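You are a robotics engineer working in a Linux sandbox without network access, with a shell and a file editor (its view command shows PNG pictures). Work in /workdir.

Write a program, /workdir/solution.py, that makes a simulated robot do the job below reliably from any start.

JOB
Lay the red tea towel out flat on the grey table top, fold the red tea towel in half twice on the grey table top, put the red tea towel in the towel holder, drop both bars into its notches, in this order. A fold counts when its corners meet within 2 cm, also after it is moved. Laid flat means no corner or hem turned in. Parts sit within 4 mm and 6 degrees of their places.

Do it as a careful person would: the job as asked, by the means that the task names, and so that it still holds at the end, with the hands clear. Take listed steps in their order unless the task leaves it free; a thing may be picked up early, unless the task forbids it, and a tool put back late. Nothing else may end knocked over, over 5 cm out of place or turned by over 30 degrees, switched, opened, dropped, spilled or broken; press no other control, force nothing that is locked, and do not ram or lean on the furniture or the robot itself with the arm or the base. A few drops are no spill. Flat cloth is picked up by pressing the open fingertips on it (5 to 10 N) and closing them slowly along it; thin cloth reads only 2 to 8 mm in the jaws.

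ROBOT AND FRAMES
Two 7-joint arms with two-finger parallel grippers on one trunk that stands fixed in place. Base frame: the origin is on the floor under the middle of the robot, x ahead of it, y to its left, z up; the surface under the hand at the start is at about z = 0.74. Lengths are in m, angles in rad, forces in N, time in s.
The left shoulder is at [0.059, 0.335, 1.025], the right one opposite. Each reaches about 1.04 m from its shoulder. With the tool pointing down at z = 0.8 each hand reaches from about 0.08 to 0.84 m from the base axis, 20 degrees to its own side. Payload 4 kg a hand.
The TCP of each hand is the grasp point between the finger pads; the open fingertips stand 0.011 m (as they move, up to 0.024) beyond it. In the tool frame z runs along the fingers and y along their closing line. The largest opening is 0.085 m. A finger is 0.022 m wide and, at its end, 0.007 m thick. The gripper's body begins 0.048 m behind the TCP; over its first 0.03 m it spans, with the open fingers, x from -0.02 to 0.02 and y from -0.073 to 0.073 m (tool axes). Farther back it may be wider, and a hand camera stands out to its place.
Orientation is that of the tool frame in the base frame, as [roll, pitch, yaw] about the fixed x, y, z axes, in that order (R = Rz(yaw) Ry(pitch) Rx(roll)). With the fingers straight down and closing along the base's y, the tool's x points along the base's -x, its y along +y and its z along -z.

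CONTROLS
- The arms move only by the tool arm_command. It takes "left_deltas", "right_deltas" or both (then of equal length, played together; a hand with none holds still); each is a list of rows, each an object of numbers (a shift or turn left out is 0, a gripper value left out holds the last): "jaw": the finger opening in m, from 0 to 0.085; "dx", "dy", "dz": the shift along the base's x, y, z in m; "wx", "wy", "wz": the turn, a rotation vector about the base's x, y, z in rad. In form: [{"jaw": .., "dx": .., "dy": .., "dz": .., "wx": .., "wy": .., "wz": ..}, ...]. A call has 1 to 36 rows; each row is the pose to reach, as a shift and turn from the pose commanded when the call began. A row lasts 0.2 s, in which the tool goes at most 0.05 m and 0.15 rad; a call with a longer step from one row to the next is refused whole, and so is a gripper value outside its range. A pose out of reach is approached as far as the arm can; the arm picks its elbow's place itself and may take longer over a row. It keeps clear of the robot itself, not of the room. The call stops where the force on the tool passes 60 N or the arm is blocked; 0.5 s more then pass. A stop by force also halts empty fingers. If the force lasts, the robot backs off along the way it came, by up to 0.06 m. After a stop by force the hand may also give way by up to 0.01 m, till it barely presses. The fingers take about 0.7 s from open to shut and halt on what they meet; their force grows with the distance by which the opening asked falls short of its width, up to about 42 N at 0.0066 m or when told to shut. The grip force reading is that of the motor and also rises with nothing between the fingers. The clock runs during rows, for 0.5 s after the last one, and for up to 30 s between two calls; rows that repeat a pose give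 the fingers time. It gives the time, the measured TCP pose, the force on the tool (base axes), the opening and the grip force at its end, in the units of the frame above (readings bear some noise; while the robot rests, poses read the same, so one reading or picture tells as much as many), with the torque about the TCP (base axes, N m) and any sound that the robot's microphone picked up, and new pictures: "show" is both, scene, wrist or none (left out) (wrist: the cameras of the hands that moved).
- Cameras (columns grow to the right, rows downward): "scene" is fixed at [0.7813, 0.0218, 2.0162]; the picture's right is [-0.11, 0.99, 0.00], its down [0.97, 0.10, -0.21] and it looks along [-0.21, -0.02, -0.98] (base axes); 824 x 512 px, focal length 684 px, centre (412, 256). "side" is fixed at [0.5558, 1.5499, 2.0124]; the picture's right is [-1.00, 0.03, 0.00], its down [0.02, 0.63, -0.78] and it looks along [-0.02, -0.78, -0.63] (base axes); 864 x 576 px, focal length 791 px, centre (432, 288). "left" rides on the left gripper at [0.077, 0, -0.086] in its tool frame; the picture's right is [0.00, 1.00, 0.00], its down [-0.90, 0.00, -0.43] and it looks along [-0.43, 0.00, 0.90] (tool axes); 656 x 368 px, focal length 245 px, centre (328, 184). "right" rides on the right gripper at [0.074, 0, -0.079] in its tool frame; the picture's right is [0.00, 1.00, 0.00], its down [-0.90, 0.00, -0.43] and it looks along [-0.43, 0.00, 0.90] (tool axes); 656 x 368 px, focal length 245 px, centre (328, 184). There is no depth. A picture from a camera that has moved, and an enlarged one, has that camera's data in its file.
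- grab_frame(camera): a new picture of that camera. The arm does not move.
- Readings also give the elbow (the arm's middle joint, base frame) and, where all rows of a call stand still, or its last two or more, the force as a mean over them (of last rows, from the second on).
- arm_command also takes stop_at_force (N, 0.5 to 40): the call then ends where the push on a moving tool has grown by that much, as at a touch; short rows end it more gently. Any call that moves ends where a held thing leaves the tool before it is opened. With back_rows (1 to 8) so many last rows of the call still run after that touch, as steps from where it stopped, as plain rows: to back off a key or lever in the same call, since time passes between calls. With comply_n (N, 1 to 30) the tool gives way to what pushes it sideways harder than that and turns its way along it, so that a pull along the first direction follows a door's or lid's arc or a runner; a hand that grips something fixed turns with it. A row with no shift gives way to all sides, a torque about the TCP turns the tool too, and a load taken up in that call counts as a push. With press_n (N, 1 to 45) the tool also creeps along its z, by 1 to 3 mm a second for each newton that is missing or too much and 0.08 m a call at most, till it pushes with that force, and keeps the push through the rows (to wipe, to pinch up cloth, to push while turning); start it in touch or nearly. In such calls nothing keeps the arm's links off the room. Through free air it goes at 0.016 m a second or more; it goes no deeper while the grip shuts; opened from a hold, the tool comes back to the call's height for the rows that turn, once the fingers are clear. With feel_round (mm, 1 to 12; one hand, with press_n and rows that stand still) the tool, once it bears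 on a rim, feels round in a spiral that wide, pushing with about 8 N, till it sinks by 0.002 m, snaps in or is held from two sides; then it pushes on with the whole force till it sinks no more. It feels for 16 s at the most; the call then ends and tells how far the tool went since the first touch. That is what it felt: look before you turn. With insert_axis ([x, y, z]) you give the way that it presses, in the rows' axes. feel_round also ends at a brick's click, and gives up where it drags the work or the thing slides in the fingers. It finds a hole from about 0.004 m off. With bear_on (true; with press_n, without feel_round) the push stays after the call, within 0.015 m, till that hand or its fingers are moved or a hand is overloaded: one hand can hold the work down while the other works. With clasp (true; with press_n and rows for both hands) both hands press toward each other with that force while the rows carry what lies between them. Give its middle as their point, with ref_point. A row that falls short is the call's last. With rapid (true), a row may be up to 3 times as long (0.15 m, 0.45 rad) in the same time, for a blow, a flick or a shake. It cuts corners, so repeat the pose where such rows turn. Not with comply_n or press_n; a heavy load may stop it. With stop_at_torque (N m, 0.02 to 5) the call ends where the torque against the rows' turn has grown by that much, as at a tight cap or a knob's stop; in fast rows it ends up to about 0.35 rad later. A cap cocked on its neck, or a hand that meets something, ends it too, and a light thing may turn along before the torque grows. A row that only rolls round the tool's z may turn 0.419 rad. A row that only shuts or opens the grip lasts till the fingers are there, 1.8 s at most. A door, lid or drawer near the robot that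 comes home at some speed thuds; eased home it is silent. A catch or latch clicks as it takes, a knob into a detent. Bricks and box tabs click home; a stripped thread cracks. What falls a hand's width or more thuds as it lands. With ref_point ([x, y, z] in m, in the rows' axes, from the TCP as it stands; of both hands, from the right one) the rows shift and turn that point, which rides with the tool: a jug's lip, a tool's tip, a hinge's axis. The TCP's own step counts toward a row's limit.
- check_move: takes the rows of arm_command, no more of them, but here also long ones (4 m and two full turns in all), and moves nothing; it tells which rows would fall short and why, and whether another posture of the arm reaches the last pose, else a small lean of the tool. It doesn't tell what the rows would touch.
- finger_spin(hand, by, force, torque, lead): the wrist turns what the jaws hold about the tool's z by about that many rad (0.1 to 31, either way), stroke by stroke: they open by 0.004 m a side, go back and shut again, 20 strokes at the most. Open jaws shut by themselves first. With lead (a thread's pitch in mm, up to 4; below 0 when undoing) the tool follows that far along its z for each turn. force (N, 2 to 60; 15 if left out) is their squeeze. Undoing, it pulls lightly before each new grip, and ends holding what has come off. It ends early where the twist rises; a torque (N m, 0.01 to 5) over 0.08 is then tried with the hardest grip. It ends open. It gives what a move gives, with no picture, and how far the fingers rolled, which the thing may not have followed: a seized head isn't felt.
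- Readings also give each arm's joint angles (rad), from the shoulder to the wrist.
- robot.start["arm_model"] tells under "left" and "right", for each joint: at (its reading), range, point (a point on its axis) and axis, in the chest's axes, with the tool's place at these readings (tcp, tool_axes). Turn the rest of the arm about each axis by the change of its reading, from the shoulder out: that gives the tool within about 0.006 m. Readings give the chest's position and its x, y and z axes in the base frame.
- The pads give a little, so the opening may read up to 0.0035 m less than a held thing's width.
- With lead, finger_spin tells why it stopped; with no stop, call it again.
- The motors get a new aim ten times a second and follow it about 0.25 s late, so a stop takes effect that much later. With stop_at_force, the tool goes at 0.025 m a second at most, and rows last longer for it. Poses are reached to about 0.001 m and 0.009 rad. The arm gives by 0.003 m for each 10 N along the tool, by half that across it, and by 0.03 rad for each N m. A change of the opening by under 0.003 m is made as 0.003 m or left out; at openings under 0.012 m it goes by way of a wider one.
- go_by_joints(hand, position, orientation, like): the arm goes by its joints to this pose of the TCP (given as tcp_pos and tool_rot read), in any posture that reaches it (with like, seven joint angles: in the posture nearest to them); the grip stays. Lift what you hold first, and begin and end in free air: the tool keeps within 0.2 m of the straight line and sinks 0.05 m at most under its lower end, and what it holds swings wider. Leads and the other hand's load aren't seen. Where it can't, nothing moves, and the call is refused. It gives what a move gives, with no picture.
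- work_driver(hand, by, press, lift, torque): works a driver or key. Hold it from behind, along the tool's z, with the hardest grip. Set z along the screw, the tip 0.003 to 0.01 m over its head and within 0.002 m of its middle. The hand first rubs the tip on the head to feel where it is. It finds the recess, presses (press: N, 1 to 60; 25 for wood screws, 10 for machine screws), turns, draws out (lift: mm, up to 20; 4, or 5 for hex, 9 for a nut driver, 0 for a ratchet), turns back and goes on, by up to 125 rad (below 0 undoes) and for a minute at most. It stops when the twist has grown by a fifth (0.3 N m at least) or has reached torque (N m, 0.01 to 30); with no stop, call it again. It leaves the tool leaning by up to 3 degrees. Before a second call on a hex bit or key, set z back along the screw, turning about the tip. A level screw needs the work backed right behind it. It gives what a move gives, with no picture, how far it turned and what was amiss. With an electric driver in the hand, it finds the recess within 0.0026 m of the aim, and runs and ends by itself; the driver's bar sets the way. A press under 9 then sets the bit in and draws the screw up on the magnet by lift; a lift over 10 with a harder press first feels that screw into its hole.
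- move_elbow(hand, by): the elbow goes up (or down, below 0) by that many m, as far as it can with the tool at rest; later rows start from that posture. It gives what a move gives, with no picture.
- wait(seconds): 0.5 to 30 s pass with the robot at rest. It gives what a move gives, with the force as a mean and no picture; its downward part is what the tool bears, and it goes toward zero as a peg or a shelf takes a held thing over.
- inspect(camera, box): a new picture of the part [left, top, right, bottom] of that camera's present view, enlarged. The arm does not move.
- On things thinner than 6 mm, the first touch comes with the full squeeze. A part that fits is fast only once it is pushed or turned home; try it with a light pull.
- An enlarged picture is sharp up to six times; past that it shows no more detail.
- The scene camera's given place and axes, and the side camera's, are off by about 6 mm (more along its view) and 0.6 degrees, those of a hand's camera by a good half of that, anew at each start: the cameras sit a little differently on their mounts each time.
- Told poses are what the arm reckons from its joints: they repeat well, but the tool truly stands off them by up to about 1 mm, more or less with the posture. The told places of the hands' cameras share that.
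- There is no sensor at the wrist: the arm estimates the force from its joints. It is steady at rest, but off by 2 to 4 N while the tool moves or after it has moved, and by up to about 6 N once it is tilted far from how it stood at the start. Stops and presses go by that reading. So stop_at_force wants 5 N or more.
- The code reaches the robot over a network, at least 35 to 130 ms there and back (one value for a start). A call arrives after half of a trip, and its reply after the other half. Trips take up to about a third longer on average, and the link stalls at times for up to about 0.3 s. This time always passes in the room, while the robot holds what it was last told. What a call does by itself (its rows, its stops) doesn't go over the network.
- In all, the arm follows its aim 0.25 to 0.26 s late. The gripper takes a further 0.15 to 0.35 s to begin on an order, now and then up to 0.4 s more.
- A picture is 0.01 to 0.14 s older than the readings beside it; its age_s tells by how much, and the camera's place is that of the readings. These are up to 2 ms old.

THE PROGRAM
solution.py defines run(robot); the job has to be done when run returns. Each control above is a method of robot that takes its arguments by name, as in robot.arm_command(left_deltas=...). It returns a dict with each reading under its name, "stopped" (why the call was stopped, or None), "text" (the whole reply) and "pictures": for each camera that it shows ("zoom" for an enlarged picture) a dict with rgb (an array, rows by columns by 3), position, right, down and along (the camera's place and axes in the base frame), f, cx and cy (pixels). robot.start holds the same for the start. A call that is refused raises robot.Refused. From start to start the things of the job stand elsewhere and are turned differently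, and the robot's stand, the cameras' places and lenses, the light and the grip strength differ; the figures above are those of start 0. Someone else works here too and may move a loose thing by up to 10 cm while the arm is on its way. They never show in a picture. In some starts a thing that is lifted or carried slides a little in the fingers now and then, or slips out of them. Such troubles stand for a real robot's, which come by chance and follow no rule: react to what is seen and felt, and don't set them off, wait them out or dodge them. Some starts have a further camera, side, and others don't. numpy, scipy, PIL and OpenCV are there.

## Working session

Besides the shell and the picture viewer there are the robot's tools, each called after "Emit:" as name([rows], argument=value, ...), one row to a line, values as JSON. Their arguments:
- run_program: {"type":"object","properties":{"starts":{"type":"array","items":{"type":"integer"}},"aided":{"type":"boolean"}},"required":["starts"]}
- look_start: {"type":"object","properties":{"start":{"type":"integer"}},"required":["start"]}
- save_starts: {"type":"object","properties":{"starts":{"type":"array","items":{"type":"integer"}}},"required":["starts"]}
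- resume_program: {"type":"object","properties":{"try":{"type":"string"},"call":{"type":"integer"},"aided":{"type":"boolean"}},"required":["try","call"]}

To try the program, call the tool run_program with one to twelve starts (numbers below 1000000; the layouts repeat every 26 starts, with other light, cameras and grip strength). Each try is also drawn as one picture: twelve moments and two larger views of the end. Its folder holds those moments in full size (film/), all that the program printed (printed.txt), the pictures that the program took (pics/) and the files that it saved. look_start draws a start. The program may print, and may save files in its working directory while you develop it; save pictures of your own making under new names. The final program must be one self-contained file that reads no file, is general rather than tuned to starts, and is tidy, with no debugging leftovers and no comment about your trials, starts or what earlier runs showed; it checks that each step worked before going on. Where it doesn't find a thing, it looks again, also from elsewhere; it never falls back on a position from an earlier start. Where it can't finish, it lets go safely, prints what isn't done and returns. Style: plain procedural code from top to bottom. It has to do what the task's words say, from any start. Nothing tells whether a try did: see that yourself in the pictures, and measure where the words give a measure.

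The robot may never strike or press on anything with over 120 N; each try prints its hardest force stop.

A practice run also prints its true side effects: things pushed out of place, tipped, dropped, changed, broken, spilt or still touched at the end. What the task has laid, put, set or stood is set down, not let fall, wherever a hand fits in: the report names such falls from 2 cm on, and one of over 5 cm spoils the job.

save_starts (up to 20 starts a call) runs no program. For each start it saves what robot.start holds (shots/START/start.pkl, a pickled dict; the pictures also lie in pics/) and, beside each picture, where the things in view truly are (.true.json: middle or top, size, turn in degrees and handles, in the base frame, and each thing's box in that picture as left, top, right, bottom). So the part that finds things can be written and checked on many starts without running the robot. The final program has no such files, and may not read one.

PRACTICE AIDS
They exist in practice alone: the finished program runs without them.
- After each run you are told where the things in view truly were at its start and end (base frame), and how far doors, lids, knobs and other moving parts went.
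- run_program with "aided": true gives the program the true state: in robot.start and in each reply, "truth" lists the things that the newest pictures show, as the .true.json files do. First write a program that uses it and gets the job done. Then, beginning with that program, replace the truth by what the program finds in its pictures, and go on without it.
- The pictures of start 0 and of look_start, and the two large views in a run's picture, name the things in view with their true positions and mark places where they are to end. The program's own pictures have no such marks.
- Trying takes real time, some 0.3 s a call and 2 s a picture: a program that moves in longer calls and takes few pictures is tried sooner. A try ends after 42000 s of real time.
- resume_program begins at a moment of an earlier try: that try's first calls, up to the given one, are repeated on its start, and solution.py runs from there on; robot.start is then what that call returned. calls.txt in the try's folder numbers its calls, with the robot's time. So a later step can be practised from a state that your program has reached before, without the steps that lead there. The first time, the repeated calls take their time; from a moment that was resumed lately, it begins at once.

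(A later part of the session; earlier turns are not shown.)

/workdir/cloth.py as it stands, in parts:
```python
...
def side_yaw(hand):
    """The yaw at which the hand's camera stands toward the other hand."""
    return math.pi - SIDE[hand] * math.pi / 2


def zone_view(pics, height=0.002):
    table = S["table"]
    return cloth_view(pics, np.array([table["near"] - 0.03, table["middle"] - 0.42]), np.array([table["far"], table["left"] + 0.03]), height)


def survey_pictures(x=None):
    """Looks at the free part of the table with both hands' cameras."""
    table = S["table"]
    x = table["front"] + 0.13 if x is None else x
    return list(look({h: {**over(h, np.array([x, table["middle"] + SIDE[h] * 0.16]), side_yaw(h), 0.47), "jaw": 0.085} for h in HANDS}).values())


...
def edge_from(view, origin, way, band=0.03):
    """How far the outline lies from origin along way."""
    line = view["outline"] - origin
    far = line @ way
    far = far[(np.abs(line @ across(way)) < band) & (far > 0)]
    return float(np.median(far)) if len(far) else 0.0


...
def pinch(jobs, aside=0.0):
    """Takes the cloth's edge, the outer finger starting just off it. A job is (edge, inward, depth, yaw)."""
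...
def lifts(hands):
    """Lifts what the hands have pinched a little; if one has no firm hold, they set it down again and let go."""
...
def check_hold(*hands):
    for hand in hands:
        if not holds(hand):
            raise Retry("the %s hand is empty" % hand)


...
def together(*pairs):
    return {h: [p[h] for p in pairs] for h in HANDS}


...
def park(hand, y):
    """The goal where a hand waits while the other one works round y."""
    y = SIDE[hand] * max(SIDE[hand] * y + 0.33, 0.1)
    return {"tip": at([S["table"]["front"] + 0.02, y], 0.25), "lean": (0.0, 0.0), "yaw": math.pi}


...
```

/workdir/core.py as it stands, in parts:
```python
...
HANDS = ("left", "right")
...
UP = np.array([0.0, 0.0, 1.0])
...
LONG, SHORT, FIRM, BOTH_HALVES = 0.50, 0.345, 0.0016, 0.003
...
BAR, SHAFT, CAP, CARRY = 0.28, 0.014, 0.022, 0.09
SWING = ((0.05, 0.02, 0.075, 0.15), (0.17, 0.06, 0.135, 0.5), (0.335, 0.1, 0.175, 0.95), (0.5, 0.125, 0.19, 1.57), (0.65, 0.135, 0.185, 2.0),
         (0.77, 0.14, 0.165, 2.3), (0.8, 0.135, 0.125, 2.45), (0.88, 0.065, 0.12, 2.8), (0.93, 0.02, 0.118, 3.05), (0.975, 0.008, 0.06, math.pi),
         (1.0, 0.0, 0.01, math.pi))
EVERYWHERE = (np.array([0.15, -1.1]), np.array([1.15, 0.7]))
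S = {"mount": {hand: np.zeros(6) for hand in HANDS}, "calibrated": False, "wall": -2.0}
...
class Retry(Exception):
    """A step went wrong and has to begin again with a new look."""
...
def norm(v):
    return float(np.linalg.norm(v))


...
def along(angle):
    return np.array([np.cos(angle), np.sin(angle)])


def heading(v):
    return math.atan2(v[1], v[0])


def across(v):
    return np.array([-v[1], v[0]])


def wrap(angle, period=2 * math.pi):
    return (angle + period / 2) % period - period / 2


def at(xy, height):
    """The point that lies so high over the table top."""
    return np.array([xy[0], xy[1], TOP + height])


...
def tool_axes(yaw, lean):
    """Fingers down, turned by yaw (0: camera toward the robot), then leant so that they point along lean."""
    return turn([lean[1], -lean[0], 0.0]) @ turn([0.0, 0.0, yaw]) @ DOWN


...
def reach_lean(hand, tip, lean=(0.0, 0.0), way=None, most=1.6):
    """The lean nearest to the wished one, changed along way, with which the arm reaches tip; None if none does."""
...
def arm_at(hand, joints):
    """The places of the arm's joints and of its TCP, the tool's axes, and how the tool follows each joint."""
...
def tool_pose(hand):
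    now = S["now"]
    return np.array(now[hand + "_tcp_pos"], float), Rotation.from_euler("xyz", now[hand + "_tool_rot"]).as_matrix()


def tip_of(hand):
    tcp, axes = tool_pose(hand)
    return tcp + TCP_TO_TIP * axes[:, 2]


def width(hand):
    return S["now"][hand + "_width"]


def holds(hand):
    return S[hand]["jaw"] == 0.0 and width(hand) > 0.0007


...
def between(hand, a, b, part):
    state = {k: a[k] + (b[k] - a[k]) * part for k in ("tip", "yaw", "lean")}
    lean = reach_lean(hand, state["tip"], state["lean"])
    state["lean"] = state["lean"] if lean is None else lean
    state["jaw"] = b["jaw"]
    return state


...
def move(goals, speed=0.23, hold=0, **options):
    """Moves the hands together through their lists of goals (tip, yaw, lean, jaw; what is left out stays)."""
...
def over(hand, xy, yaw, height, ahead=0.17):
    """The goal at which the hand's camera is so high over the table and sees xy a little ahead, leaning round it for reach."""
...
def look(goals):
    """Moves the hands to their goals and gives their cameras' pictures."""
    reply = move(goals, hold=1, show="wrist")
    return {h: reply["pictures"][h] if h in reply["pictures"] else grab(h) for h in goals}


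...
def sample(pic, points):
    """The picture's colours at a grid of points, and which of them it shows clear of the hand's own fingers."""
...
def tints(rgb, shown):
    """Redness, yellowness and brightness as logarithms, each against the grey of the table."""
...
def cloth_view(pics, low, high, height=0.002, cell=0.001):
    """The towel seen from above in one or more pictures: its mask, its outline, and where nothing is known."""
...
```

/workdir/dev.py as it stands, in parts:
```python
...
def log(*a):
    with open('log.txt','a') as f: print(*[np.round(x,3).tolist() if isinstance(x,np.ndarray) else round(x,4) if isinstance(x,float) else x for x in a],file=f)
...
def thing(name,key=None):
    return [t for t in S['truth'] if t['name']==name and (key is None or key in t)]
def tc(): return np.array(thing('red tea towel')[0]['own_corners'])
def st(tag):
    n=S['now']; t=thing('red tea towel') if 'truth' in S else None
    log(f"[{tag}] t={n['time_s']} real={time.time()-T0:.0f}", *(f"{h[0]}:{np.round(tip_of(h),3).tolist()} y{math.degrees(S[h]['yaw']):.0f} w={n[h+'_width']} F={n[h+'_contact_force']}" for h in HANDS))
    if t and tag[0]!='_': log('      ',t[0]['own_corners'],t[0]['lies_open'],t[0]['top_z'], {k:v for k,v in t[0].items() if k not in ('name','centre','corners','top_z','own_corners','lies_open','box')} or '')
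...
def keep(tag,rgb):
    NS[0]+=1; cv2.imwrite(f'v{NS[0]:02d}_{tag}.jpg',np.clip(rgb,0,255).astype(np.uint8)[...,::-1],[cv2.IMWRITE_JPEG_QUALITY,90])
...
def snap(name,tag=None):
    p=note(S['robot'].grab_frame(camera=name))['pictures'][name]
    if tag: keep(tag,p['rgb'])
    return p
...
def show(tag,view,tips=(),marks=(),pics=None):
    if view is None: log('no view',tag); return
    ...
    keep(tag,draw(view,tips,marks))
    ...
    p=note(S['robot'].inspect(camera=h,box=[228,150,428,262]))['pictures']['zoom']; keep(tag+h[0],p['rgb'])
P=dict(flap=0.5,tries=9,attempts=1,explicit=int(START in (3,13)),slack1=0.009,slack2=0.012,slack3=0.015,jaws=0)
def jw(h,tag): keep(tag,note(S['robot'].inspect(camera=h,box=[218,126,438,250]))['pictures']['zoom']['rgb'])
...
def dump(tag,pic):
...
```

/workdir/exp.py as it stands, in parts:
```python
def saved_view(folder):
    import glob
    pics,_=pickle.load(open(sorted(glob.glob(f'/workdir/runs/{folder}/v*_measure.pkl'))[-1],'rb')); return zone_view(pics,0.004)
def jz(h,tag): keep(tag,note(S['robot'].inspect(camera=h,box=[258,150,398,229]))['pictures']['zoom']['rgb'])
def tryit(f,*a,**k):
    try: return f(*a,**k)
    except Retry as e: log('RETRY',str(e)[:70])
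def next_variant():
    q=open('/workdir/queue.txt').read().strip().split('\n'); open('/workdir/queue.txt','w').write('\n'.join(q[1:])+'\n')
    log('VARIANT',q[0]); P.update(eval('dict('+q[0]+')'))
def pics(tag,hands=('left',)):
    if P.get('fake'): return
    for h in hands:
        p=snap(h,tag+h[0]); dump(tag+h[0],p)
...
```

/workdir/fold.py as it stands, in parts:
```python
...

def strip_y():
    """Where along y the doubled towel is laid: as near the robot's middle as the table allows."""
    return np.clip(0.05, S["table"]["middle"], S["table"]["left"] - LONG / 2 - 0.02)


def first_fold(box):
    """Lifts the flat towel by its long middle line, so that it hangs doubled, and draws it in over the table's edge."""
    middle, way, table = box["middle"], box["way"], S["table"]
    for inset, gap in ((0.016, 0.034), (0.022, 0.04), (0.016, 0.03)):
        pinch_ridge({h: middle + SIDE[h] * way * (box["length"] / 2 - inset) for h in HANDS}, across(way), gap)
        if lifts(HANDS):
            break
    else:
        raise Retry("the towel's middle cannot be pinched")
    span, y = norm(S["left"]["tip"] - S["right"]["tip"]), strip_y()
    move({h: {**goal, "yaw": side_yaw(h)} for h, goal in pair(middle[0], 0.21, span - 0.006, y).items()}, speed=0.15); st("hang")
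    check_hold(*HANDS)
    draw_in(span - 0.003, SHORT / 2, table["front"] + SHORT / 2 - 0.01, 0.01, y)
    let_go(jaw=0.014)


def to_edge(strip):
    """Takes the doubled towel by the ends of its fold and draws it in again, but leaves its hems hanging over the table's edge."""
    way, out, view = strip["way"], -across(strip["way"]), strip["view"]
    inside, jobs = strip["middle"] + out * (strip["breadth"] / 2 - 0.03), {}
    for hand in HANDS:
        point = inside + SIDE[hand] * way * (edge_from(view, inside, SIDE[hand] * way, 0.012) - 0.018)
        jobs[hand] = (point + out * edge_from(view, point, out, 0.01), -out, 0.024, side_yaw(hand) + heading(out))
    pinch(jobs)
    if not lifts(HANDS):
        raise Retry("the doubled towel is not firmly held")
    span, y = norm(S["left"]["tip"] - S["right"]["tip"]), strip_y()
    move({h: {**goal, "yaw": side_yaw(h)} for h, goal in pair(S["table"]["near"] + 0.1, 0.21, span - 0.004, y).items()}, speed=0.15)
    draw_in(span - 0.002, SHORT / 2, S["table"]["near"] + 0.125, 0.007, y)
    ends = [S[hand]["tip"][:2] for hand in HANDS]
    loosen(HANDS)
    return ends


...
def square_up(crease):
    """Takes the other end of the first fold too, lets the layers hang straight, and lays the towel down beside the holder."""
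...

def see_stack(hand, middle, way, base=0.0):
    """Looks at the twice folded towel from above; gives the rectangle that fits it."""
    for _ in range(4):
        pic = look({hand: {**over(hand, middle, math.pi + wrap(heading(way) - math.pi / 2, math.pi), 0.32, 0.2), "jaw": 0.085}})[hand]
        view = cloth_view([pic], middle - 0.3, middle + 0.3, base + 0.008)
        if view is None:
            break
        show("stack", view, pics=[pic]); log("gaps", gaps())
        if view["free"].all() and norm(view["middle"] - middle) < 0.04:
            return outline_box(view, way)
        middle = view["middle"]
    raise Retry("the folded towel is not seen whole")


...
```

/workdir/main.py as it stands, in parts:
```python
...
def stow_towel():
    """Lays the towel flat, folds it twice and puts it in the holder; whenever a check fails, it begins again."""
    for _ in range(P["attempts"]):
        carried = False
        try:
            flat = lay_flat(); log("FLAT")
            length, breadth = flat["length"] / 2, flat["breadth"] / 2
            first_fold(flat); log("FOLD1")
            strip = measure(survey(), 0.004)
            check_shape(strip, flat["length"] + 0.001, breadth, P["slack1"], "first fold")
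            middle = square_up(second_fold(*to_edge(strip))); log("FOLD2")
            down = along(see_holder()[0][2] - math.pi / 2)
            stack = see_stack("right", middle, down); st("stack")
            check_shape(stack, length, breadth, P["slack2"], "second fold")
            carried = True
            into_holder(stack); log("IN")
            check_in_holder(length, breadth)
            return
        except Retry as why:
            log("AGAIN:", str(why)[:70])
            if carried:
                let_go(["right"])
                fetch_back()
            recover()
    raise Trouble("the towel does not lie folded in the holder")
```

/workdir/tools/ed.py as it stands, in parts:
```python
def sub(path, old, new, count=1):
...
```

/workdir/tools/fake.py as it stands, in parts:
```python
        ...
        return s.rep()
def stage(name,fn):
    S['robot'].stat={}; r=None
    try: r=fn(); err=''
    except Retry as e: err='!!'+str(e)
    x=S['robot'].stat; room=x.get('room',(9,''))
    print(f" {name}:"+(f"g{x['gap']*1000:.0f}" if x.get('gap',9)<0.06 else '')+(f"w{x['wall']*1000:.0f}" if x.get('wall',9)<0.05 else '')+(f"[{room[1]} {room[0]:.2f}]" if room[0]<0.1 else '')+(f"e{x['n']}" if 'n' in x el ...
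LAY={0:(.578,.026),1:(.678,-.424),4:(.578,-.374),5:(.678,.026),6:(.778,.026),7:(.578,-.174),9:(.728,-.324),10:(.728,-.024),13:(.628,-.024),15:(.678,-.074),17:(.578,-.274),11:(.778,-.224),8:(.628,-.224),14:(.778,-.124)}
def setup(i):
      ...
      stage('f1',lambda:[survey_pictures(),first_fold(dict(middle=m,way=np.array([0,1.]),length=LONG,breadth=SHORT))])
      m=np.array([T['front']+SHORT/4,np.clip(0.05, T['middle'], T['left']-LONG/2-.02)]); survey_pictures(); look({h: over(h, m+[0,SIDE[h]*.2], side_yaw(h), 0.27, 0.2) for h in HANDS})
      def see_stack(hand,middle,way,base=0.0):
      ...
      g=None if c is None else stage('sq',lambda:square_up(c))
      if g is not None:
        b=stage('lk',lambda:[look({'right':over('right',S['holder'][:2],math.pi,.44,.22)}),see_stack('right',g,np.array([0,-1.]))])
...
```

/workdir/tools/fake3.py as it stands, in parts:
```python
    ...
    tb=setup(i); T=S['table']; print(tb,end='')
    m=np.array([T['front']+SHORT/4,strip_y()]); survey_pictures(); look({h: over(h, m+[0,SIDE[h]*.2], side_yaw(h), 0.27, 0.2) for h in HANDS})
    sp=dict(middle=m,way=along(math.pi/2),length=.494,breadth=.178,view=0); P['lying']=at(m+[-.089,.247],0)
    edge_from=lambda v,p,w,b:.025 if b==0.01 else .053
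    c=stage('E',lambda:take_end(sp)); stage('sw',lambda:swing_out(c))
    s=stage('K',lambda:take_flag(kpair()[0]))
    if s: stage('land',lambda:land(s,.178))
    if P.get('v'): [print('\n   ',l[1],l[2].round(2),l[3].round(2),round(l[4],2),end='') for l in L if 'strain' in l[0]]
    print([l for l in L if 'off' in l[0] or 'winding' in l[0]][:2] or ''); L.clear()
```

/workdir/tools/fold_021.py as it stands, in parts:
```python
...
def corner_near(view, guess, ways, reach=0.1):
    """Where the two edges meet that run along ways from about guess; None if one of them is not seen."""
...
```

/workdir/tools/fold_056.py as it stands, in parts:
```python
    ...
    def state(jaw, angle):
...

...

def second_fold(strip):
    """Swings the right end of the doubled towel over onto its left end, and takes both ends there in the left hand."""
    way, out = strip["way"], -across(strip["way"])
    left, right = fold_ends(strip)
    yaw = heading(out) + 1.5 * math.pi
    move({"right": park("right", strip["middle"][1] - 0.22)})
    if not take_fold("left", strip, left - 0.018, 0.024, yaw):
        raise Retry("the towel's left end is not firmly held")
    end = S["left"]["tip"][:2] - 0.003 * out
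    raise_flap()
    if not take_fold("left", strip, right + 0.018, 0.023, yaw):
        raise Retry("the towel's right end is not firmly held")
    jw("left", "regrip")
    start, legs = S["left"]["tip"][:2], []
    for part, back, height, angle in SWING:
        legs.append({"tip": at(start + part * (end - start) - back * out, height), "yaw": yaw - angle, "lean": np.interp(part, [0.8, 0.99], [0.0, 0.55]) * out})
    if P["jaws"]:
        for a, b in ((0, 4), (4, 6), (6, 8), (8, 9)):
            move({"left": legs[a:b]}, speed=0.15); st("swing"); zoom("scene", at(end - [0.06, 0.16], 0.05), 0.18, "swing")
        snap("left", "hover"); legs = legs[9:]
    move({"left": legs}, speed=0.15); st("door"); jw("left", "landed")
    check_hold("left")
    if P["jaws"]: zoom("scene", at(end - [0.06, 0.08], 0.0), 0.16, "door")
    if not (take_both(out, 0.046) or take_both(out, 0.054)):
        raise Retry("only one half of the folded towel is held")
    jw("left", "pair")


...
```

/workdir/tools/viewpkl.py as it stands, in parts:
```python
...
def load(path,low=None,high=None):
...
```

View /tmp/a.png

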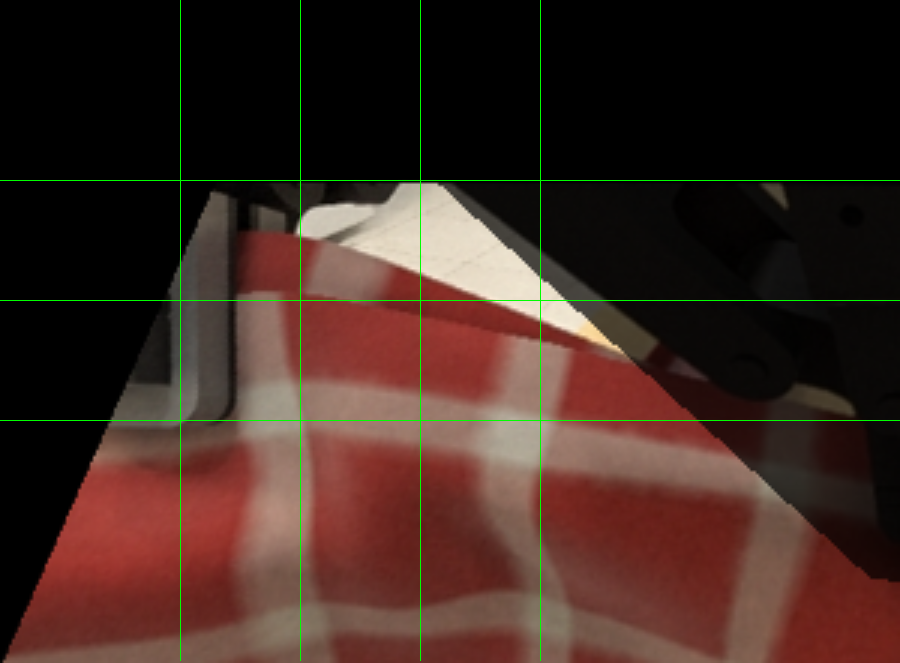

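```bash
cd /workdir; cat > /tmp/t2.py <<'EOF'
import sys
argv=sys.argv; __name__='x'
exec(open('/workdir/tools/fake.py').read())
def camera(state,pos=(0.075,0,-0.082)):
    ax=tool_axes(state['yaw'],state['lean'])
    return dict(position=state['tip']+ax@(np.array(pos)-[0,0,.024]),right=ax@[0,1.,0],down=ax@[-.9,0,-.43],along=ax@[-.43,0,.9],f=245,cx=328,cy=184,rgb=np.zeros((368,656,3)),jaw=.0024)
L_={'tip':at([.395,.273],.18),'yaw':math.pi,'lean':np.array([.17,-.55])}
ax=tool_axes(L_['yaw'],L_['lean'])
x,z=np.meshgrid([.013,.02,.03],np.arange(0.01,-0.08,-0.001))
for lean in ((0,0),(0,.3),(0,.5),(.18,.244),(-.2,.3),(.3,.45),(.4,.55),(0,.7)):
    print(lean,end=': ')
    for yaw in (60,75,90,105,120,135):
        pic=camera({'tip':at([.529,.278],.18),'yaw':math.radians(yaw),'lean':np.array(lean,float)})
        sh=sample(pic,L_['tip']+x[...,None]*ax[:,0]+z[...,None]*ax[:,2])[1]
        print(yaw,[int(10-np.argmin(np.r_[sh[:,k],False])) for k in range(3)],end='  ')
    print()
EOF
python3 /tmp/t2.py
```

```text
(0, 0): 60 [-24, -30, -38]  75 [-31, -37, -46]  90 [-51, -58, -58]  105 [-45, -45, -45]  120 [-14, -11, -8]  135 [10, 10, 10]  
(0, 0.3): 60 [-28, -35, -45]  75 [-42, -51, -64]  90 [-63, -62, -60]  105 [-47, -43, -36]  120 [-11, -8, -4]  135 [10, 10, 10]  
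(0, 0.5): 60 [-34, -43, -56]  75 [-59, -73, -80]  90 [-69, -68, -66]  105 [-44, -39, -33]  120 [-9, -7, -3]  135 [10, 10, 10]  
(0.18, 0.244): 60 [-5, -15, -28]  75 [-13, -26, -43]  90 [-40, -40, -40]  105 [-26, -26, -23]  120 [1, 3, 5]  135 [10, 10, 10]  
(-0.2, 0.3): 60 [-54, -58, -65]  75 [-72, -77, -80]  90 [-80, -80, -80]  105 [-68, -62, -53]  120 [-25, -21, -16]  135 [10, 10, 10]  
(0.3, 0.45): 60 [10, -3, -25]  75 [6, -21, -43]  90 [-27, -28, -29]  105 [-11, -13, -9]  120 [10, 10, 10]  135 [10, 10, 10]  
(0.4, 0.55): 60 [10, 10, -21]  75 [10, -10, -33]  90 [-14, -16, -19]  105 [2, -1, 0]  120 [10, 10, 10]  135 [10, 10, 10]  
(0, 0.7): 60 [-46, -59, -78]  75 [-80, -80, -80]  90 [-80, -78, -71]  105 [-43, -38, -31]  120 [-8, -5, -2]  135 [10, 10, 10]  
```

```bash
cd /workdir; cat tools/ed.py; cat > /tmp/e.py <<'EOF'
exec(open('tools/ed.py').read())
between('fold.py','def strip_y():','def first_fold','''def strip_y():
    """Where along y the doubled towel is laid: as near the robot's middle as the table, the holder and the bars allow."""
    return np.clip(-0.1, S["table"]["right"] + LONG / 2 + 0.03, S["table"]["left"] - LONG / 2 - 0.04)


''')
between('fold.py','def to_edge(strip):','def see_stack','''def corner_near(view, guess, u, v):
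    """The corner of the outline near guess whose two edges face along u and v."""
    if view is not None:
        inside = guess - 0.045 * u - 0.025 * v
        inside = inside + u * (edge_from(view, inside, u, 0.008) - 0.022)
        corner = inside + 0.022 * u + v * edge_from(view, inside, v, 0.01)
        if norm(corner - guess) < 0.03:
            return corner
    raise Retry("the towel is not where it was")


def corners_of(box):
    """The outline's corners: those behind along the box's way, then those ahead, each with the one on its left first."""
    sides = [(end * box["way"], side * across(box["way"])) for end in (-1, 1) for side in (1, -1)]
    return np.array([corner_near(box["view"], box["middle"] + (u * box["length"] + v * box["breadth"]) / 2, u, v) for u, v in sides])


def take_end(corner, way):
    """Pinches the right end of the first fold with the right hand; gives how far from the fold's edge it holds."""
    out, yaw = -across(way), heading(way) + math.pi
    for depth in (0.024, 0.03, 0.036):
        pic = look({"right": {**over("right", corner + END_INSET * way, yaw, 0.24, 0.2), "jaw": 0.06}, "left": park("left", corner[1] + LONG / 2)})["right"]
        view = cloth_view([pic], corner - 0.13, corner + 0.13, 0.006)
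        log("corner", corner, end=corner_near(view, corner, -way, out)); show("fold", view, pics=[pic])
        corner = corner_near(view, corner, -way, out)
        pinch({"right": (corner + END_INSET * way, -out, depth, yaw)})
        if lifts(["right"]):
            return depth
    raise Retry("the doubled towel is not firmly held")


def take_flap(way, hem_length):
    """Swings the held end over like a door, so that its loose corners hang free, and takes those by their faces with the left hand."""
    out, start = -across(way), S["right"]["tip"][:2]
    legs = [{"tip": at(start + ahead * way - back * out, height), "yaw": heading(way) + math.pi - angle, "lean": lean * way} for ahead, back, height, angle, lean in SWING]
    sag = 0.285 + 0.455 * (reach_lean("right", legs[-1]["tip"], legs[-1]["lean"]) @ way)
    corner = legs[-1]["tip"] + np.r_[hem_length * math.sin(sag) * way - 0.008 * out, -hem_length * math.cos(sag)]
    hem, inward, fingers = (np.r_[-math.sin(a) * way, math.cos(a)] for a in (sag - 0.12, sag - 0.12 + math.pi / 2, 0.5 + math.pi / 2))
    grip = {"yaw": heading(way), "lean": (0.5 - math.pi / 2) * way, "jaw": 0.085}
    move({"right": legs[:3]}, speed=0.15)
    move({"right": legs[3:], "left": [{}, {**grip, "tip": corner + 0.022 * hem - 0.1 * fingers}]}, speed=0.15, hold=1); krel("flap", corner); pics("flap")
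    for depth in (0.03, 0.042):
        check_hold("right")
        tip = corner + 0.022 * hem + depth * inward
        move({"left": [{"tip": tip - 0.075 * fingers, "jaw": 0.085}, {"tip": tip}]}, speed=0.12, hold=1); krel("in", corner)
        move({"left": [{"jaw": 0.03}, {"jaw": 0.0}, {}]}); krel("K", corner); st("K"); pics("K")
        if width("left") > FIRM:
            return depth
    raise Retry("the hanging corners are not firmly held")


def held_depth(pic, planned):
    """How far the hem lies behind the left hand's fingertips, as the right hand's camera sees it."""
    x, z = np.meshgrid(np.arange(0.014, 0.032, 0.001), np.arange(0.0, 0.06, 0.0005))
    axes, rgb = tool_pose("left")[1], np.asarray(pic["rgb"], np.float32)
    tinted = {**pic, "rgb": np.dstack(tints(rgb, np.ones(rgb.shape[:2], bool)))}
    tint, shown = sample(tinted, tip_of("left") + x[..., None] * axes[:, 0] - z[..., None] * axes[:, 2])
    bare = ndimage.binary_opening((tint[..., 0] < 0.1) | (tint[..., 1] > 0.6 * tint[..., 0] + 0.06), np.ones((4, 1))) & shown
    depths = z[bare.argmax(0), 0][bare.any(0) & (bare.argmax(0) > 12)]
    log("depths", depths, (tc()[2:] - tip_of("left")) @ axes if "truth" in S else "")
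    return float(np.percentile(depths, 70)) + 0.001 if len(depths) > 6 else planned


def second_fold(strip):
    """Carries the right end of the doubled towel over in both hands and lays it on the left end; gives the middle of the stack."""
    way, out = strip["way"], -across(strip["way"])
    near_right, far_right, near_left, far_left = corners_of(strip)
    pinched = take_end(far_right, way)
    breadth = (far_right - near_right) @ out
    depth = take_flap(way, breadth - pinched + 0.005)

    def goals(short, heights, tilt, lean=0.0):
        right = at(far_left - (pinched - 0.002) * out - (END_INSET + short) * way, heights[0])
        left = at(right[:2] - (breadth - pinched - 0.021) * out + ((near_left - far_left) @ way + END_INSET - depth) * way, heights[1])
        return {"right": {"tip": right, "yaw": heading(way), "lean": lean * way},
                "left": {"tip": left, "yaw": heading(way) + math.pi / 2, "lean": 0.17 * out - tilt * way}}

    level = goals(0.13, (0.18, 0.18), 0.55)
    level["right"]["lean"] = reach_lean("right", level["right"]["tip"], 0.3 * way, way)
    pics = look(level); st("level")
    check_hold(*HANDS)
    view = cloth_view([pics["left"]], near_left - [0.06, 0.08], np.minimum(near_left + [0.13, 0.06], [2.0, S["table"]["left"]]), 0.008)
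    shift = corner_near(view, near_left, way, -out) - near_left
    show("level", view, marks=[near_left, near_left + shift], pics=list(pics.values())); keep("levelr", pics["right"]["rgb"])
    near_left, far_left, depth = near_left + shift, far_left + shift, held_depth(pics["right"], depth)
    log("shift", shift, near_left, "depth", depth)
    move(together(*(goals(short - P["over"], heights, tilt) for short, heights, tilt in LANDING)), speed=0.1); st("landed")
    check_hold(*HANDS)
    left, right, ahead, aside = S["left"]["tip"], S["right"]["tip"], np.r_[way, 0.0], np.r_[out, 0.0]
    move({"left": [{"jaw": 0.022, "tip": left + 0.006 * UP}, {}, {}, {}, {"tip": left + 0.04 * ahead + 0.012 * UP}, {"tip": at(left + 0.06 * ahead, 0.1)}, park("left", near_left[1] - 0.1)],
          "right": [{"jaw": 0.012, "tip": right + 0.004 * aside + 0.001 * UP}, {}, {}, {}, {"tip": at(right + 0.004 * aside, 0.05)}, {"tip": at(right - 0.03 * ahead, 0.12)}]})
    st("free")
    return (near_left + far_left) / 2 - way * strip["length"] / 4


''')
sub('fold.py','''        log("corner", corner, end=corner_near(view, corner, -way, out)); show("fold", view, pics=[pic])
''','''        log("corner", corner, corner_near(view, corner, -way, out)); show("fold", view, pics=[pic])
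''')
between('core.py','SWING = (','EVERYWHERE','''END_INSET = 0.018
SWING = ((0.07, 0.06, 0.14, 0.4, 0.0), (0.15, 0.11, 0.2, 0.9, 0.0), (0.23, 0.13, 0.22, 1.57, 0.0), (0.3, 0.13, 0.22, 2.5, 0.15), (0.35, 0.13, 0.215, 3.1, 0.4))
LANDING = ((0.06, (0.11, 0.11), 0.6), (0.02, (0.05, 0.055), 0.7), (0.0, (0.011, 0.018), 0.7))
''')
sub('main.py','square_up(second_fold(*to_edge(strip)))','second_fold(strip)')
sub('dev.py','P=dict(flap=0.5,','P=dict(over=0.0025,')
open('exp.py','w').write('''def saved_view(folder):
    import glob
    pics,_=pickle.load(open(sorted(glob.glob(f'/workdir/runs/{folder}/v*_measure.pkl'))[-1],'rb')); return zone_view(pics,0.004)
def pics(tag,hands=('left',)):
    if P.get('fake') or not P.get('jaws'): return
    for h in hands:
        p=snap(h,tag+h[0]); dump(tag+h[0],p)
def kpair():
    c=tc(); return c[np.argsort(np.linalg.norm(c-S['right']['tip'],axis=1))[:2]]
def krel(tag,guess):
    if P.get('fake') or 'truth' not in S or not thing('red tea towel'): return
    k=kpair(); log(tag,'K-guess',k[0]-guess,k[1]-guess,'lean',S['right']['lean'])
''')
EOF
python3 /tmp/e.py; grep -n "pics(" fold.py | head
```

```text
def sub(path, old, new, count=1):
    s=open(path).read(); assert s.count(old)>=1,(path,old); s=s.replace(old,new) if count==0 else s.replace(old,new,count); open(path,'w').write(s)
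def between(path,a,b,new):
    s=open(path).read(); i=s.index(a); j=s.index(b,i); open(path,'w').write(s[:i]+new+s[j:])
79:    move({"right": legs[3:], "left": [{}, {**grip, "tip": corner + 0.022 * hem - 0.1 * fingers}]}, speed=0.15, hold=1); krel("flap", corner); pics("flap")
84:        move({"left": [{"jaw": 0.03}, {"jaw": 0.0}, {}]}); krel("K", corner); st("K"); pics("K")
```

```bash
cd /workdir; sed -i 's/; pics("flap")/; snaps("flap")/; s/; pics("K")/; snaps("K")/' fold.py; sed -i 's/^def pics(tag/def snaps(tag/' exp.py
cat > /tmp/e.py <<'EOF'
exec(open('tools/ed.py').read())
between('tools/fake.py',"      m=np.array([T['front']+SHORT/4,np.clip(0.05","      if g is not None:",'''      m=np.array([T['front']+SHORT/4,strip_y()]); survey_pictures(); look({h: over(h, m+[0,SIDE[h]*.2], side_yaw(h), 0.27, 0.2) for h in HANDS})
      def see_stack(hand,middle,way,base=0.0):
        look({hand: {**over(hand, middle, math.pi + wrap(heading(way) - math.pi / 2, math.pi), 0.32, 0.2), "jaw": 0.085}}); return dict(middle=middle,way=way,length=.246,breadth=.178,view=0)
      edge_from=lambda *a:.123
      sp=dict(middle=m,way=along(math.pi/2+P.get('skew',0)),length=.494,breadth=.178,view=0)
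      corner_near=lambda v,g,u,w:g; held_depth=lambda p,d:d; P['fake']=1
      cloth_view=lambda *a:1; show=lambda *a,**k:None
      _tf=take_flap if '_tf' not in globals() else _tf
      def take_flap(*a):
        d=_tf(*a); stage('K',lambda:0,keep=True); return d
      g=stage('f2',lambda:second_fold(sp))
''')
sub('tools/fake.py',"def stage(name,fn):\n    S['robot'].stat={}; r=None","def stage(name,fn,keep=False):\n    r=None\n    if not keep: S['robot'].stat={}")
sub('tools/fake.py',"end='',flush=True); return r","end='',flush=True); S['robot'].stat={}; return r")
EOF
python3 /tmp/e.py; time python3 tools/fake.py fold
```

```text
(0.578, 0.026) sv:e1 f1: K: f2:g27 lk: in:[([-0.001, -0.103], -1)] fb:
(0.678, -0.424) sv: f1: K:[l7 0.06]e3d4 f2:g26 lk: in:[([-0.002, -0.102], -1)] fb:e1
(0.578, -0.374) sv: f1: K:[l7 -0.01]e2 f2:g26[l7 -0.01]e2 lk: in:[([-0.001, -0.105], 0)] fb:e1
(0.678, 0.026) sv: f1: K: f2:g27 lk: in:w37[([-0.002, -0.105], -2)] fb:
(0.778, 0.026) sv: f1: K: f2:g23 lk: in:w27[([-0.002, -0.104], -2)] fb:
(0.578, -0.174) sv: f1:[l4 0.10] K:e1 f2:g26 lk: in:[([-0.001, -0.103], -1)] fb:
(0.728, -0.324) sv: f1: K:e1 f2:g26 lk: in:[([-0.002, -0.101], -1)] fb:
(0.728, -0.024) sv: f1: K: f2:g22 lk: in:[([-0.002, -0.104], -2)] fb:
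(0.628, -0.024) sv:e2 f1: K: f2:g24 lk: in:[([-0.002, -0.104], -1)] fb:
(0.678, -0.074) sv:[r7 0.09]e1d5 f1: K:[l7 0.07] f2:g25 lk: in:[([-0.002, -0.105], -2)] fb:
(0.578, -0.274) sv: f1: K:[l7 0.09]e1d6 f2:g26 lk: in:[([-0.001, -0.105], -1)] fb:
(0.778, -0.224) sv: f1: K:e1 f2:g27 lk: in:[([-0.002, -0.104], -2)] fb:
(0.628, -0.224) sv: f1: K:[l7 0.06]e2d6 f2:g26 lk: in:[([-0.002, -0.104], -1)] fb:
(0.778, -0.124) sv: f1: K:e1 f2:g18 lk: in:[([-0.002, -0.104], -2)] fb:e1
real	0m21.483s
user	0m21.532s
sys	0m0.080s
```

```bash
cd /workdir; cat > /tmp/t3.py <<'EOF'
import sys
argv=sys.argv; __name__='x'
exec(open('/workdir/tools/fake.py').read())
P['fake']=1
corner_near=lambda v,g,u,w:g; held_depth=lambda p,d:d; cloth_view=lambda *a:1; show=lambda *a,**k:None
for i in (4,8,1):
    tb=setup(i); T=S['table']; print(tb, np.round(S['arms']['left']['range'],2).tolist())
    survey_pictures(); m=np.array([T['front']+SHORT/2,T['middle']]); first_fold(dict(middle=m,way=np.array([0,1.]),length=LONG,breadth=SHORT))
    m=np.array([T['front']+SHORT/4,strip_y()]); survey_pictures(); look({h: over(h, m+[0,SIDE[h]*.2], side_yaw(h), 0.27, 0.2) for h in HANDS})
    R=S['robot']; ac=R.arm_command; gj=R.go_by_joints
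    def a(**k):
        r=ac(**k); print('  ',R.q['left'].round(2),arm_at('left',R.q['left'])[0][[3,5,7]].round(2).tolist()); return r
    def g(**k):
        r=gj(**k); print('  J',k['hand'],R.q['left'].round(2)); return r
    R.arm_command=a; R.go_by_joints=g
    second_fold(dict(middle=m,way=along(math.pi/2),length=.494,breadth=.178,view=0))
EOF
python3 /tmp/t3.py
```

```text
(0.578, -0.374) [[-3.05, 3.05], [-2.2, 2.2], [-3.05, 3.05], [0.03, 2.53], [-3.05, 3.05], [-2.04, 2.04], [-3.05, 3.05]]
   [ 0.88  0.19  0.52  1.78 -0.1   1.2  -0.34] [[0.12, 0.27, 1.44], [0.39, 0.17, 1.32], [0.39, 0.17, 1.01]]
   [ 0.88  0.19  0.52  1.78 -0.1   1.2  -0.34] [[0.12, 0.27, 1.44], [0.39, 0.17, 1.32], [0.39, 0.17, 1.01]]
   [ 0.88  0.19  0.52  1.78 -0.1   1.2  -0.34] [[0.12, 0.27, 1.44], [0.39, 0.17, 1.32], [0.39, 0.17, 1.01]]
   [ 0.88  0.19  0.52  1.78 -0.1   1.2  -0.34] [[0.12, 0.27, 1.44], [0.39, 0.17, 1.32], [0.39, 0.17, 1.01]]
   [ 0.88  0.19  0.52  1.78 -0.1   1.2  -0.34] [[0.12, 0.27, 1.44], [0.39, 0.17, 1.32], [0.39, 0.17, 1.01]]
   [-0.07  0.69  0.2   2.26 -1.29  1.24  2.96] [[0.33, 0.35, 1.35], [0.38, 0.4, 1.04], [0.38, 0.13, 0.89]]
  J left [ 0.23  0.77  0.62  2.27 -1.34  1.52  3.04]
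   [ 0.47  0.91  0.46  2.27 -1.73  1.42  3.07] [[0.36, 0.18, 1.28], [0.38, 0.28, 0.98], [0.38, 0.01, 0.84]]
  J left [ 0.73  1.06  0.84  2.28 -1.77  1.76  3.  ]
   [ 0.73  1.06  0.84  2.28 -1.77  1.76  3.  ] [[0.34, 0.09, 1.23], [0.38, 0.28, 0.98], [0.38, 0.01, 0.84]]
  J left [ 0.61  0.97  0.65  2.28 -1.75  1.59  3.04]
  J left [ 0.47  0.91  0.46  2.27 -1.73  1.42  3.07]
   [ 1.16  0.37  0.6   2.03 -1.13  0.6   0.26] [[0.13, 0.19, 1.42], [0.34, 0.1, 1.2], [0.39, -0.07, 0.94]]
   [ 0.59  0.84  0.52  2.41 -1.94  1.08  1.66] [[0.33, 0.16, 1.3], [0.34, 0.27, 1.01], [0.39, 0.07, 0.78]]
   [ 0.93  0.12  0.99  1.89 -0.11  1.19  0.1 ] [[0.1, 0.29, 1.44], [0.39, 0.31, 1.32], [0.39, 0.31, 1.01]]
(0.628, -0.224) [[-3.05, 3.05], [-2.2, 2.2], [-3.05, 3.05], [0.03, 2.53], [-3.05, 3.05], [-2.04, 2.04], [-3.05, 3.05]]
   [ 0.73  0.11  0.57  1.86 -0.07  1.18 -0.13] [[0.1, 0.3, 1.44], [0.39, 0.26, 1.32], [0.39, 0.26, 1.01]]
   [ 0.73  0.11  0.57  1.86 -0.07  1.18 -0.13] [[0.1, 0.3, 1.44], [0.39, 0.26, 1.32], [0.39, 0.26, 1.01]]
   [ 0.73  0.11  0.57  1.86 -0.07  1.18 -0.13] [[0.1, 0.3, 1.44], [0.39, 0.26, 1.32], [0.39, 0.26, 1.01]]
   [ 0.73  0.11  0.57  1.86 -0.07  1.18 -0.13] [[0.1, 0.3, 1.44], [0.39, 0.26, 1.32], [0.39, 0.26, 1.01]]
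   [ 0.73  0.11  0.57  1.86 -0.07  1.18 -0.13] [[0.1, 0.3, 1.44], [0.39, 0.26, 1.32], [0.39, 0.26, 1.01]]
   [-0.24  0.72  0.3   2.17 -1.07  1.37  2.98] [[0.33, 0.4, 1.34], [0.38, 0.49, 1.04], [0.38, 0.22, 0.89]]
  J left [-0.83  0.79 -0.52  2.14 -0.79  0.93  2.63]
   [-0.64  1.05 -0.72  2.24 -1.17  0.49  2.9 ] [[0.35, 0.55, 1.24], [0.38, 0.37, 0.98], [0.38, 0.1, 0.84]]
  J left [-0.53  0.97 -0.55  2.24 -1.28  0.63  3.  ]
   [-0.53  0.97 -0.55  2.24 -1.28  0.63  3.  ] [[0.36, 0.51, 1.26], [0.38, 0.37, 0.98], [0.38, 0.1, 0.84]]
   [ 0.3   0.26 -0.23  2.15 -0.85  0.44  0.23] [[0.16, 0.3, 1.43], [0.34, 0.18, 1.2], [0.39, 0.02, 0.94]]
   [-0.31  0.82 -0.29  2.41 -1.85  0.53  1.98] [[0.35, 0.43, 1.31], [0.34, 0.36, 1.01], [0.39, 0.16, 0.78]]
   [-0.21  0.11 -0.    1.85  0.    1.18  0.21] [[0.1, 0.34, 1.44], [0.39, 0.4, 1.32], [0.39, 0.4, 1.01]]
(0.678, -0.424) [[-3.05, 3.05], [-2.2, 2.2], [-3.05, 3.05], [0.03, 2.53], [-3.05, 3.05], [-2.04, 2.04], [-3.05, 3.05]]
  J left [ 0.51  0.6  -0.29  1.45  0.18  1.12  0.74]
   [ 0.6   0.23  0.05  1.7  -0.01  1.21 -0.56] [[0.14, 0.28, 1.43], [0.39, 0.12, 1.32], [0.39, 0.12, 1.01]]
   [ 0.6   0.23  0.05  1.7  -0.01  1.21 -0.56] [[0.14, 0.28, 1.43], [0.39, 0.12, 1.32], [0.39, 0.12, 1.01]]
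   [ 0.6   0.23  0.05  1.7  -0.01  1.21 -0.56] [[0.14, 0.28, 1.43], [0.39, 0.12, 1.32], [0.39, 0.12, 1.01]]
   [ 0.6   0.23  0.05  1.7  -0.01  1.21 -0.56] [[0.14, 0.28, 1.43], [0.39, 0.12, 1.32], [0.39, 0.12, 1.01]]
   [ 0.6   0.23  0.05  1.7  -0.01  1.21 -0.56] [[0.14, 0.28, 1.43], [0.39, 0.12, 1.32], [0.39, 0.12, 1.01]]
   [-0.36  0.74 -0.4   2.26 -1.33  0.83  2.87] [[0.32, 0.44, 1.34], [0.38, 0.35, 1.04], [0.38, 0.08, 0.89]]
  J left [-0.21  0.7  -0.2   2.27 -1.38  0.97  2.91]
  J left [ 0.4   0.77  0.65  2.29 -1.47  1.52  2.99]
   [ 0.64  0.92  0.49  2.24 -1.86  1.43  2.98] [[0.33, 0.13, 1.28], [0.38, 0.23, 0.98], [0.38, -0.04, 0.84]]
   [ 0.64  0.92  0.49  2.24 -1.86  1.43  2.98] [[0.33, 0.13, 1.28], [0.38, 0.23, 0.98], [0.38, -0.04, 0.84]]
   [ 1.26  0.45  0.64  1.93 -1.12  0.61  0.14] [[0.12, 0.16, 1.4], [0.34, 0.05, 1.2], [0.39, -0.12, 0.94]]
   [ 0.76  0.84  0.51  2.36 -2.04  1.04  1.55] [[0.29, 0.12, 1.3], [0.34, 0.22, 1.01], [0.39, 0.02, 0.78]]
   [ 1.05  0.14  0.97  1.87 -0.12  1.19 -0.03] [[0.1, 0.28, 1.44], [0.39, 0.26, 1.32], [0.39, 0.26, 1.01]]
```

```bash
cd /workdir; sed -i 's/grip = {"yaw": heading(way), "lean"/grip = {"yaw": heading(way) + 0.35, "lean"/' fold.py; python3 tools/fake.py fold; python3 tools/fake.py fold skew=0.08 | cut -c1-100 | grep -E '\[[lr][0-9]|!!|FLIP'; python3 tools/fake.py fold skew=-0.08 | cut -c1-100| grep -E '\[[lr][0-9]|!!|FLIP'
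```

```text
(0.578, 0.026) sv:e1 f1: K: f2:g27 lk: in:[([-0.001, -0.103], -1)] fb:
(0.678, -0.424) sv: f1: K:e1 f2:g26e1 lk: in:[([-0.002, -0.102], -1)] fb:
(0.578, -0.374) sv: f1: K: f2:g26 lk: in:[([-0.001, -0.105], 0)] fb:
(0.678, 0.026) sv: f1: K: f2:g27 lk: in:w37[([-0.002, -0.105], -2)] fb:e1
(0.778, 0.026) sv: f1: K: f2:g23 lk: in:w27[([-0.002, -0.104], -2)] fb:
(0.578, -0.174) sv: f1:[l4 0.10] K: f2:g26 lk: in:[([-0.001, -0.103], -1)] fb:
(0.728, -0.324) sv: f1: K:e1 f2:g26 lk: in:[([-0.002, -0.101], -1)] fb:
(0.728, -0.024) sv: f1: K: f2:g22 lk: in:[([-0.002, -0.104], -2)] fb:
(0.628, -0.024) sv:e2 f1: K: f2:g24 lk: in:[([-0.002, -0.104], -1)] fb:
(0.678, -0.074) sv:[r7 0.09]e1d5 f1: K: f2:g25 lk: in:[([-0.002, -0.105], -2)] fb:e1
(0.578, -0.274) sv: f1: K: f2:g26 lk: in:[([-0.001, -0.105], -1)] fb:
(0.778, -0.224) sv: f1: K:e1 f2:g27 lk: in:[([-0.002, -0.104], -2)] fb:
(0.628, -0.224) sv: f1: K: f2:g26 lk: in:[([-0.002, -0.104], -1)] fb:
(0.778, -0.124) sv: f1: K: f2:g18 lk: in:[([-0.002, -0.104], -2)] fb:
(0.578, -0.374) sv: f1: K: f2:g24[l4 0.10] lk: in:[([-0.001, -0.102], 0)] fb:
(0.578, -0.174) sv: f1:[l4 0.10] K: f2:g21[l4 0.10] lk: in:[([-0.002, -0.105], -1)] fb:
(0.678, -0.074) sv:[r7 0.09]e1d5 f1: K: f2:g24 lk: in:[([-0.002, -0.102], -2)] fb:
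(0.578, -0.274) sv: f1: K: f2:g18[l4 0.10] lk: in:[([-0.001, -0.102], -1)] fb:
(0.628, -0.224) sv: f1: K: f2:g18[l4 0.09] lk: in:[([-0.002, -0.101], -1)] fb:
(0.578, -0.174) sv: f1:[l4 0.10] K: f2:g26 lk: in:[([-0.001, -0.102], -1)] fb:
(0.678, -0.074) sv:[r7 0.09]e1d5 f1: K: f2:g25 lk: in:[([-0.002, -0.104], -1)] fb:e1
```

```bash
cd /workdir; cat > /tmp/t4.py <<'EOF'
import sys,glob,json
for i in range(20):
    f=glob.glob(f'/workdir/shots/{i}/pics/*scene*.true.json')[0]; t=json.load(open(f))
    t=t if isinstance(t,list) else t.get('things',t)
    h=[x for x in t if x['name']=='towel holder'][0]; b=[x for x in t if 'bar' in x['name']]
    print(i,h['centre'],h.get('yaw'),[([round(x['centre'][k]-h['centre'][k],3) for k in (0,1)],x.get('yaw')) for x in b])
EOF
python3 /tmp/t4.py
```

```text
Traceback (most recent call last):
  File "/tmp/t4.py", line 6, in <module>
    print(i,h['centre'],h.get('yaw'),[([round(x['centre'][k]-h['centre'][k],3) for k in (0,1)],x.get('yaw')) for x in b])
            ~^^^^^^^^^^
KeyError: 'centre'
```

```bash
cd /workdir; cat > /tmp/t4.py <<'EOF'
import sys,glob,json
for i in range(20):
    f=glob.glob(f'/workdir/shots/{i}/pics/*scene*.true.json')[0]; t=json.load(open(f))
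    t=t if isinstance(t,list) else t.get('things',t)
    h=[x for x in t if x['name']=='towel holder' and 'centre' in x][0]; b=[x for x in t if 'bar' in x['name'] and 'centre' in x]
    print(i,h['centre'],h.get('yaw'),[([round(x['centre'][k]-h['centre'][k],3) for k in (0,1)],x.get('yaw')) for x in b])
print([x for x in t if 'holder' in x['name']])
EOF
python3 /tmp/t4.py
```

```text
0 [0.518, -0.274, 0.77] -90.0 [([-0.234, 0.011], -5.0), ([-0.177, 0.0], -180.0)]Traceback (most recent call last):
  File "/tmp/t4.py", line 5, in <module>
    h=[x for x in t if x['name']=='towel holder' and 'centre' in x][0]; b=[x for x in t if 'bar' in x['name'] and 'centre' in x]
      ~~~~~~~~~~~~~~~~~~~~~~~~~~~~~~~~~~~~~~~~~~~~~~~~~~~~~~~~~~~~~^^^
IndexError: list index out of range
```

```bash
cd /workdir; cat > /tmp/t4.py <<'EOF'
import sys,glob,json
for i in range(20):
    T={}
    for f in glob.glob(f'/workdir/shots/{i}/pics/*.true.json'):
        t=json.load(open(f)); t=t if isinstance(t,list) else t.get('things',t)
        for x in t:
            if 'centre' in x: T[(x['name'],tuple(x['centre']))]=x
    h=[x for x in T.values() if x['name']=='towel holder']; b=[x for x in T.values() if 'bar' in x['name']]
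    if h: h=h[0]; print(i,h['centre'][:2],h.get('yaw'),[([round(x['centre'][k]-h['centre'][k],3) for k in (0,1)],x.get('yaw')) for x in b])
EOF
python3 /tmp/t4.py
```

```text
0 [0.518, -0.274] -90.0 [([-0.234, 0.011], -5.0), ([-0.177, 0.0], -180.0)]
2 [0.618, -0.674] -90.0 [([-0.237, 0.03], -178.0), ([-0.165, 0.049], 178.0)]
3 [0.618, -0.724] -90.0 [([-0.251, 0.027], 178.0), ([-0.164, -0.023], -176.0)]
4 [0.518, -0.674] -90.0 [([-0.244, 0.033], -178.0), ([-0.184, 0.041], 176.0)]
5 [0.618, -0.274] -90.0 [([-0.224, 0.032], 178.0), ([-0.173, -0.005], 179.0)]
6 [0.718, -0.274] -90.0 [([-0.223, 0.01], -179.0), ([-0.164, 0.022], -178.0)]
7 [0.518, -0.474] -90.0 [([-0.247, -0.018], -179.0), ([-0.191, 0.07], -176.0)]
8 [0.518, -0.474] -90.0 [([-0.254, 0.029], 178.0), ([-0.186, 0.025], 173.0)]
9 [0.668, -0.624] -90.0 [([-0.242, 0.002], -179.0), ([-0.174, 0.001], -176.0)]
10 [0.668, -0.324] -90.0 [([-0.251, -0.004], -2.0), ([-0.183, -0.015], 178.0)]
11 [0.618, -0.624] -90.0 [([-0.242, 0.022], 172.0), ([-0.164, -0.016], -178.0)]
12 [0.618, -0.274] -90.0 [([-0.238, 0.036], -8.0), ([-0.172, -0.017], 179.0)]
13 [0.568, -0.324] -90.0 [([-0.234, 0.087], 6.0), ([-0.165, 0.005], -180.0)]
14 [0.668, -0.324] -90.0 [([-0.25, -0.005], 176.0), ([-0.167, -0.004], -176.0)]
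15 [0.618, -0.374] -90.0 [([-0.239, 0.057], -173.0), ([-0.162, -0.02], -177.0)]
16 [0.618, -0.274] -90.0 [([-0.247, 0.004], 1.0), ([-0.182, -0.008], -179.0)]
17 [0.518, -0.574] -90.0 [([-0.252, 0.079], -179.0), ([-0.198, -0.037], 176.0)]
19 [0.618, -0.274] -90.0 [([-0.232, -0.009], 180.0), ([-0.17, -0.001], -178.0)]
```

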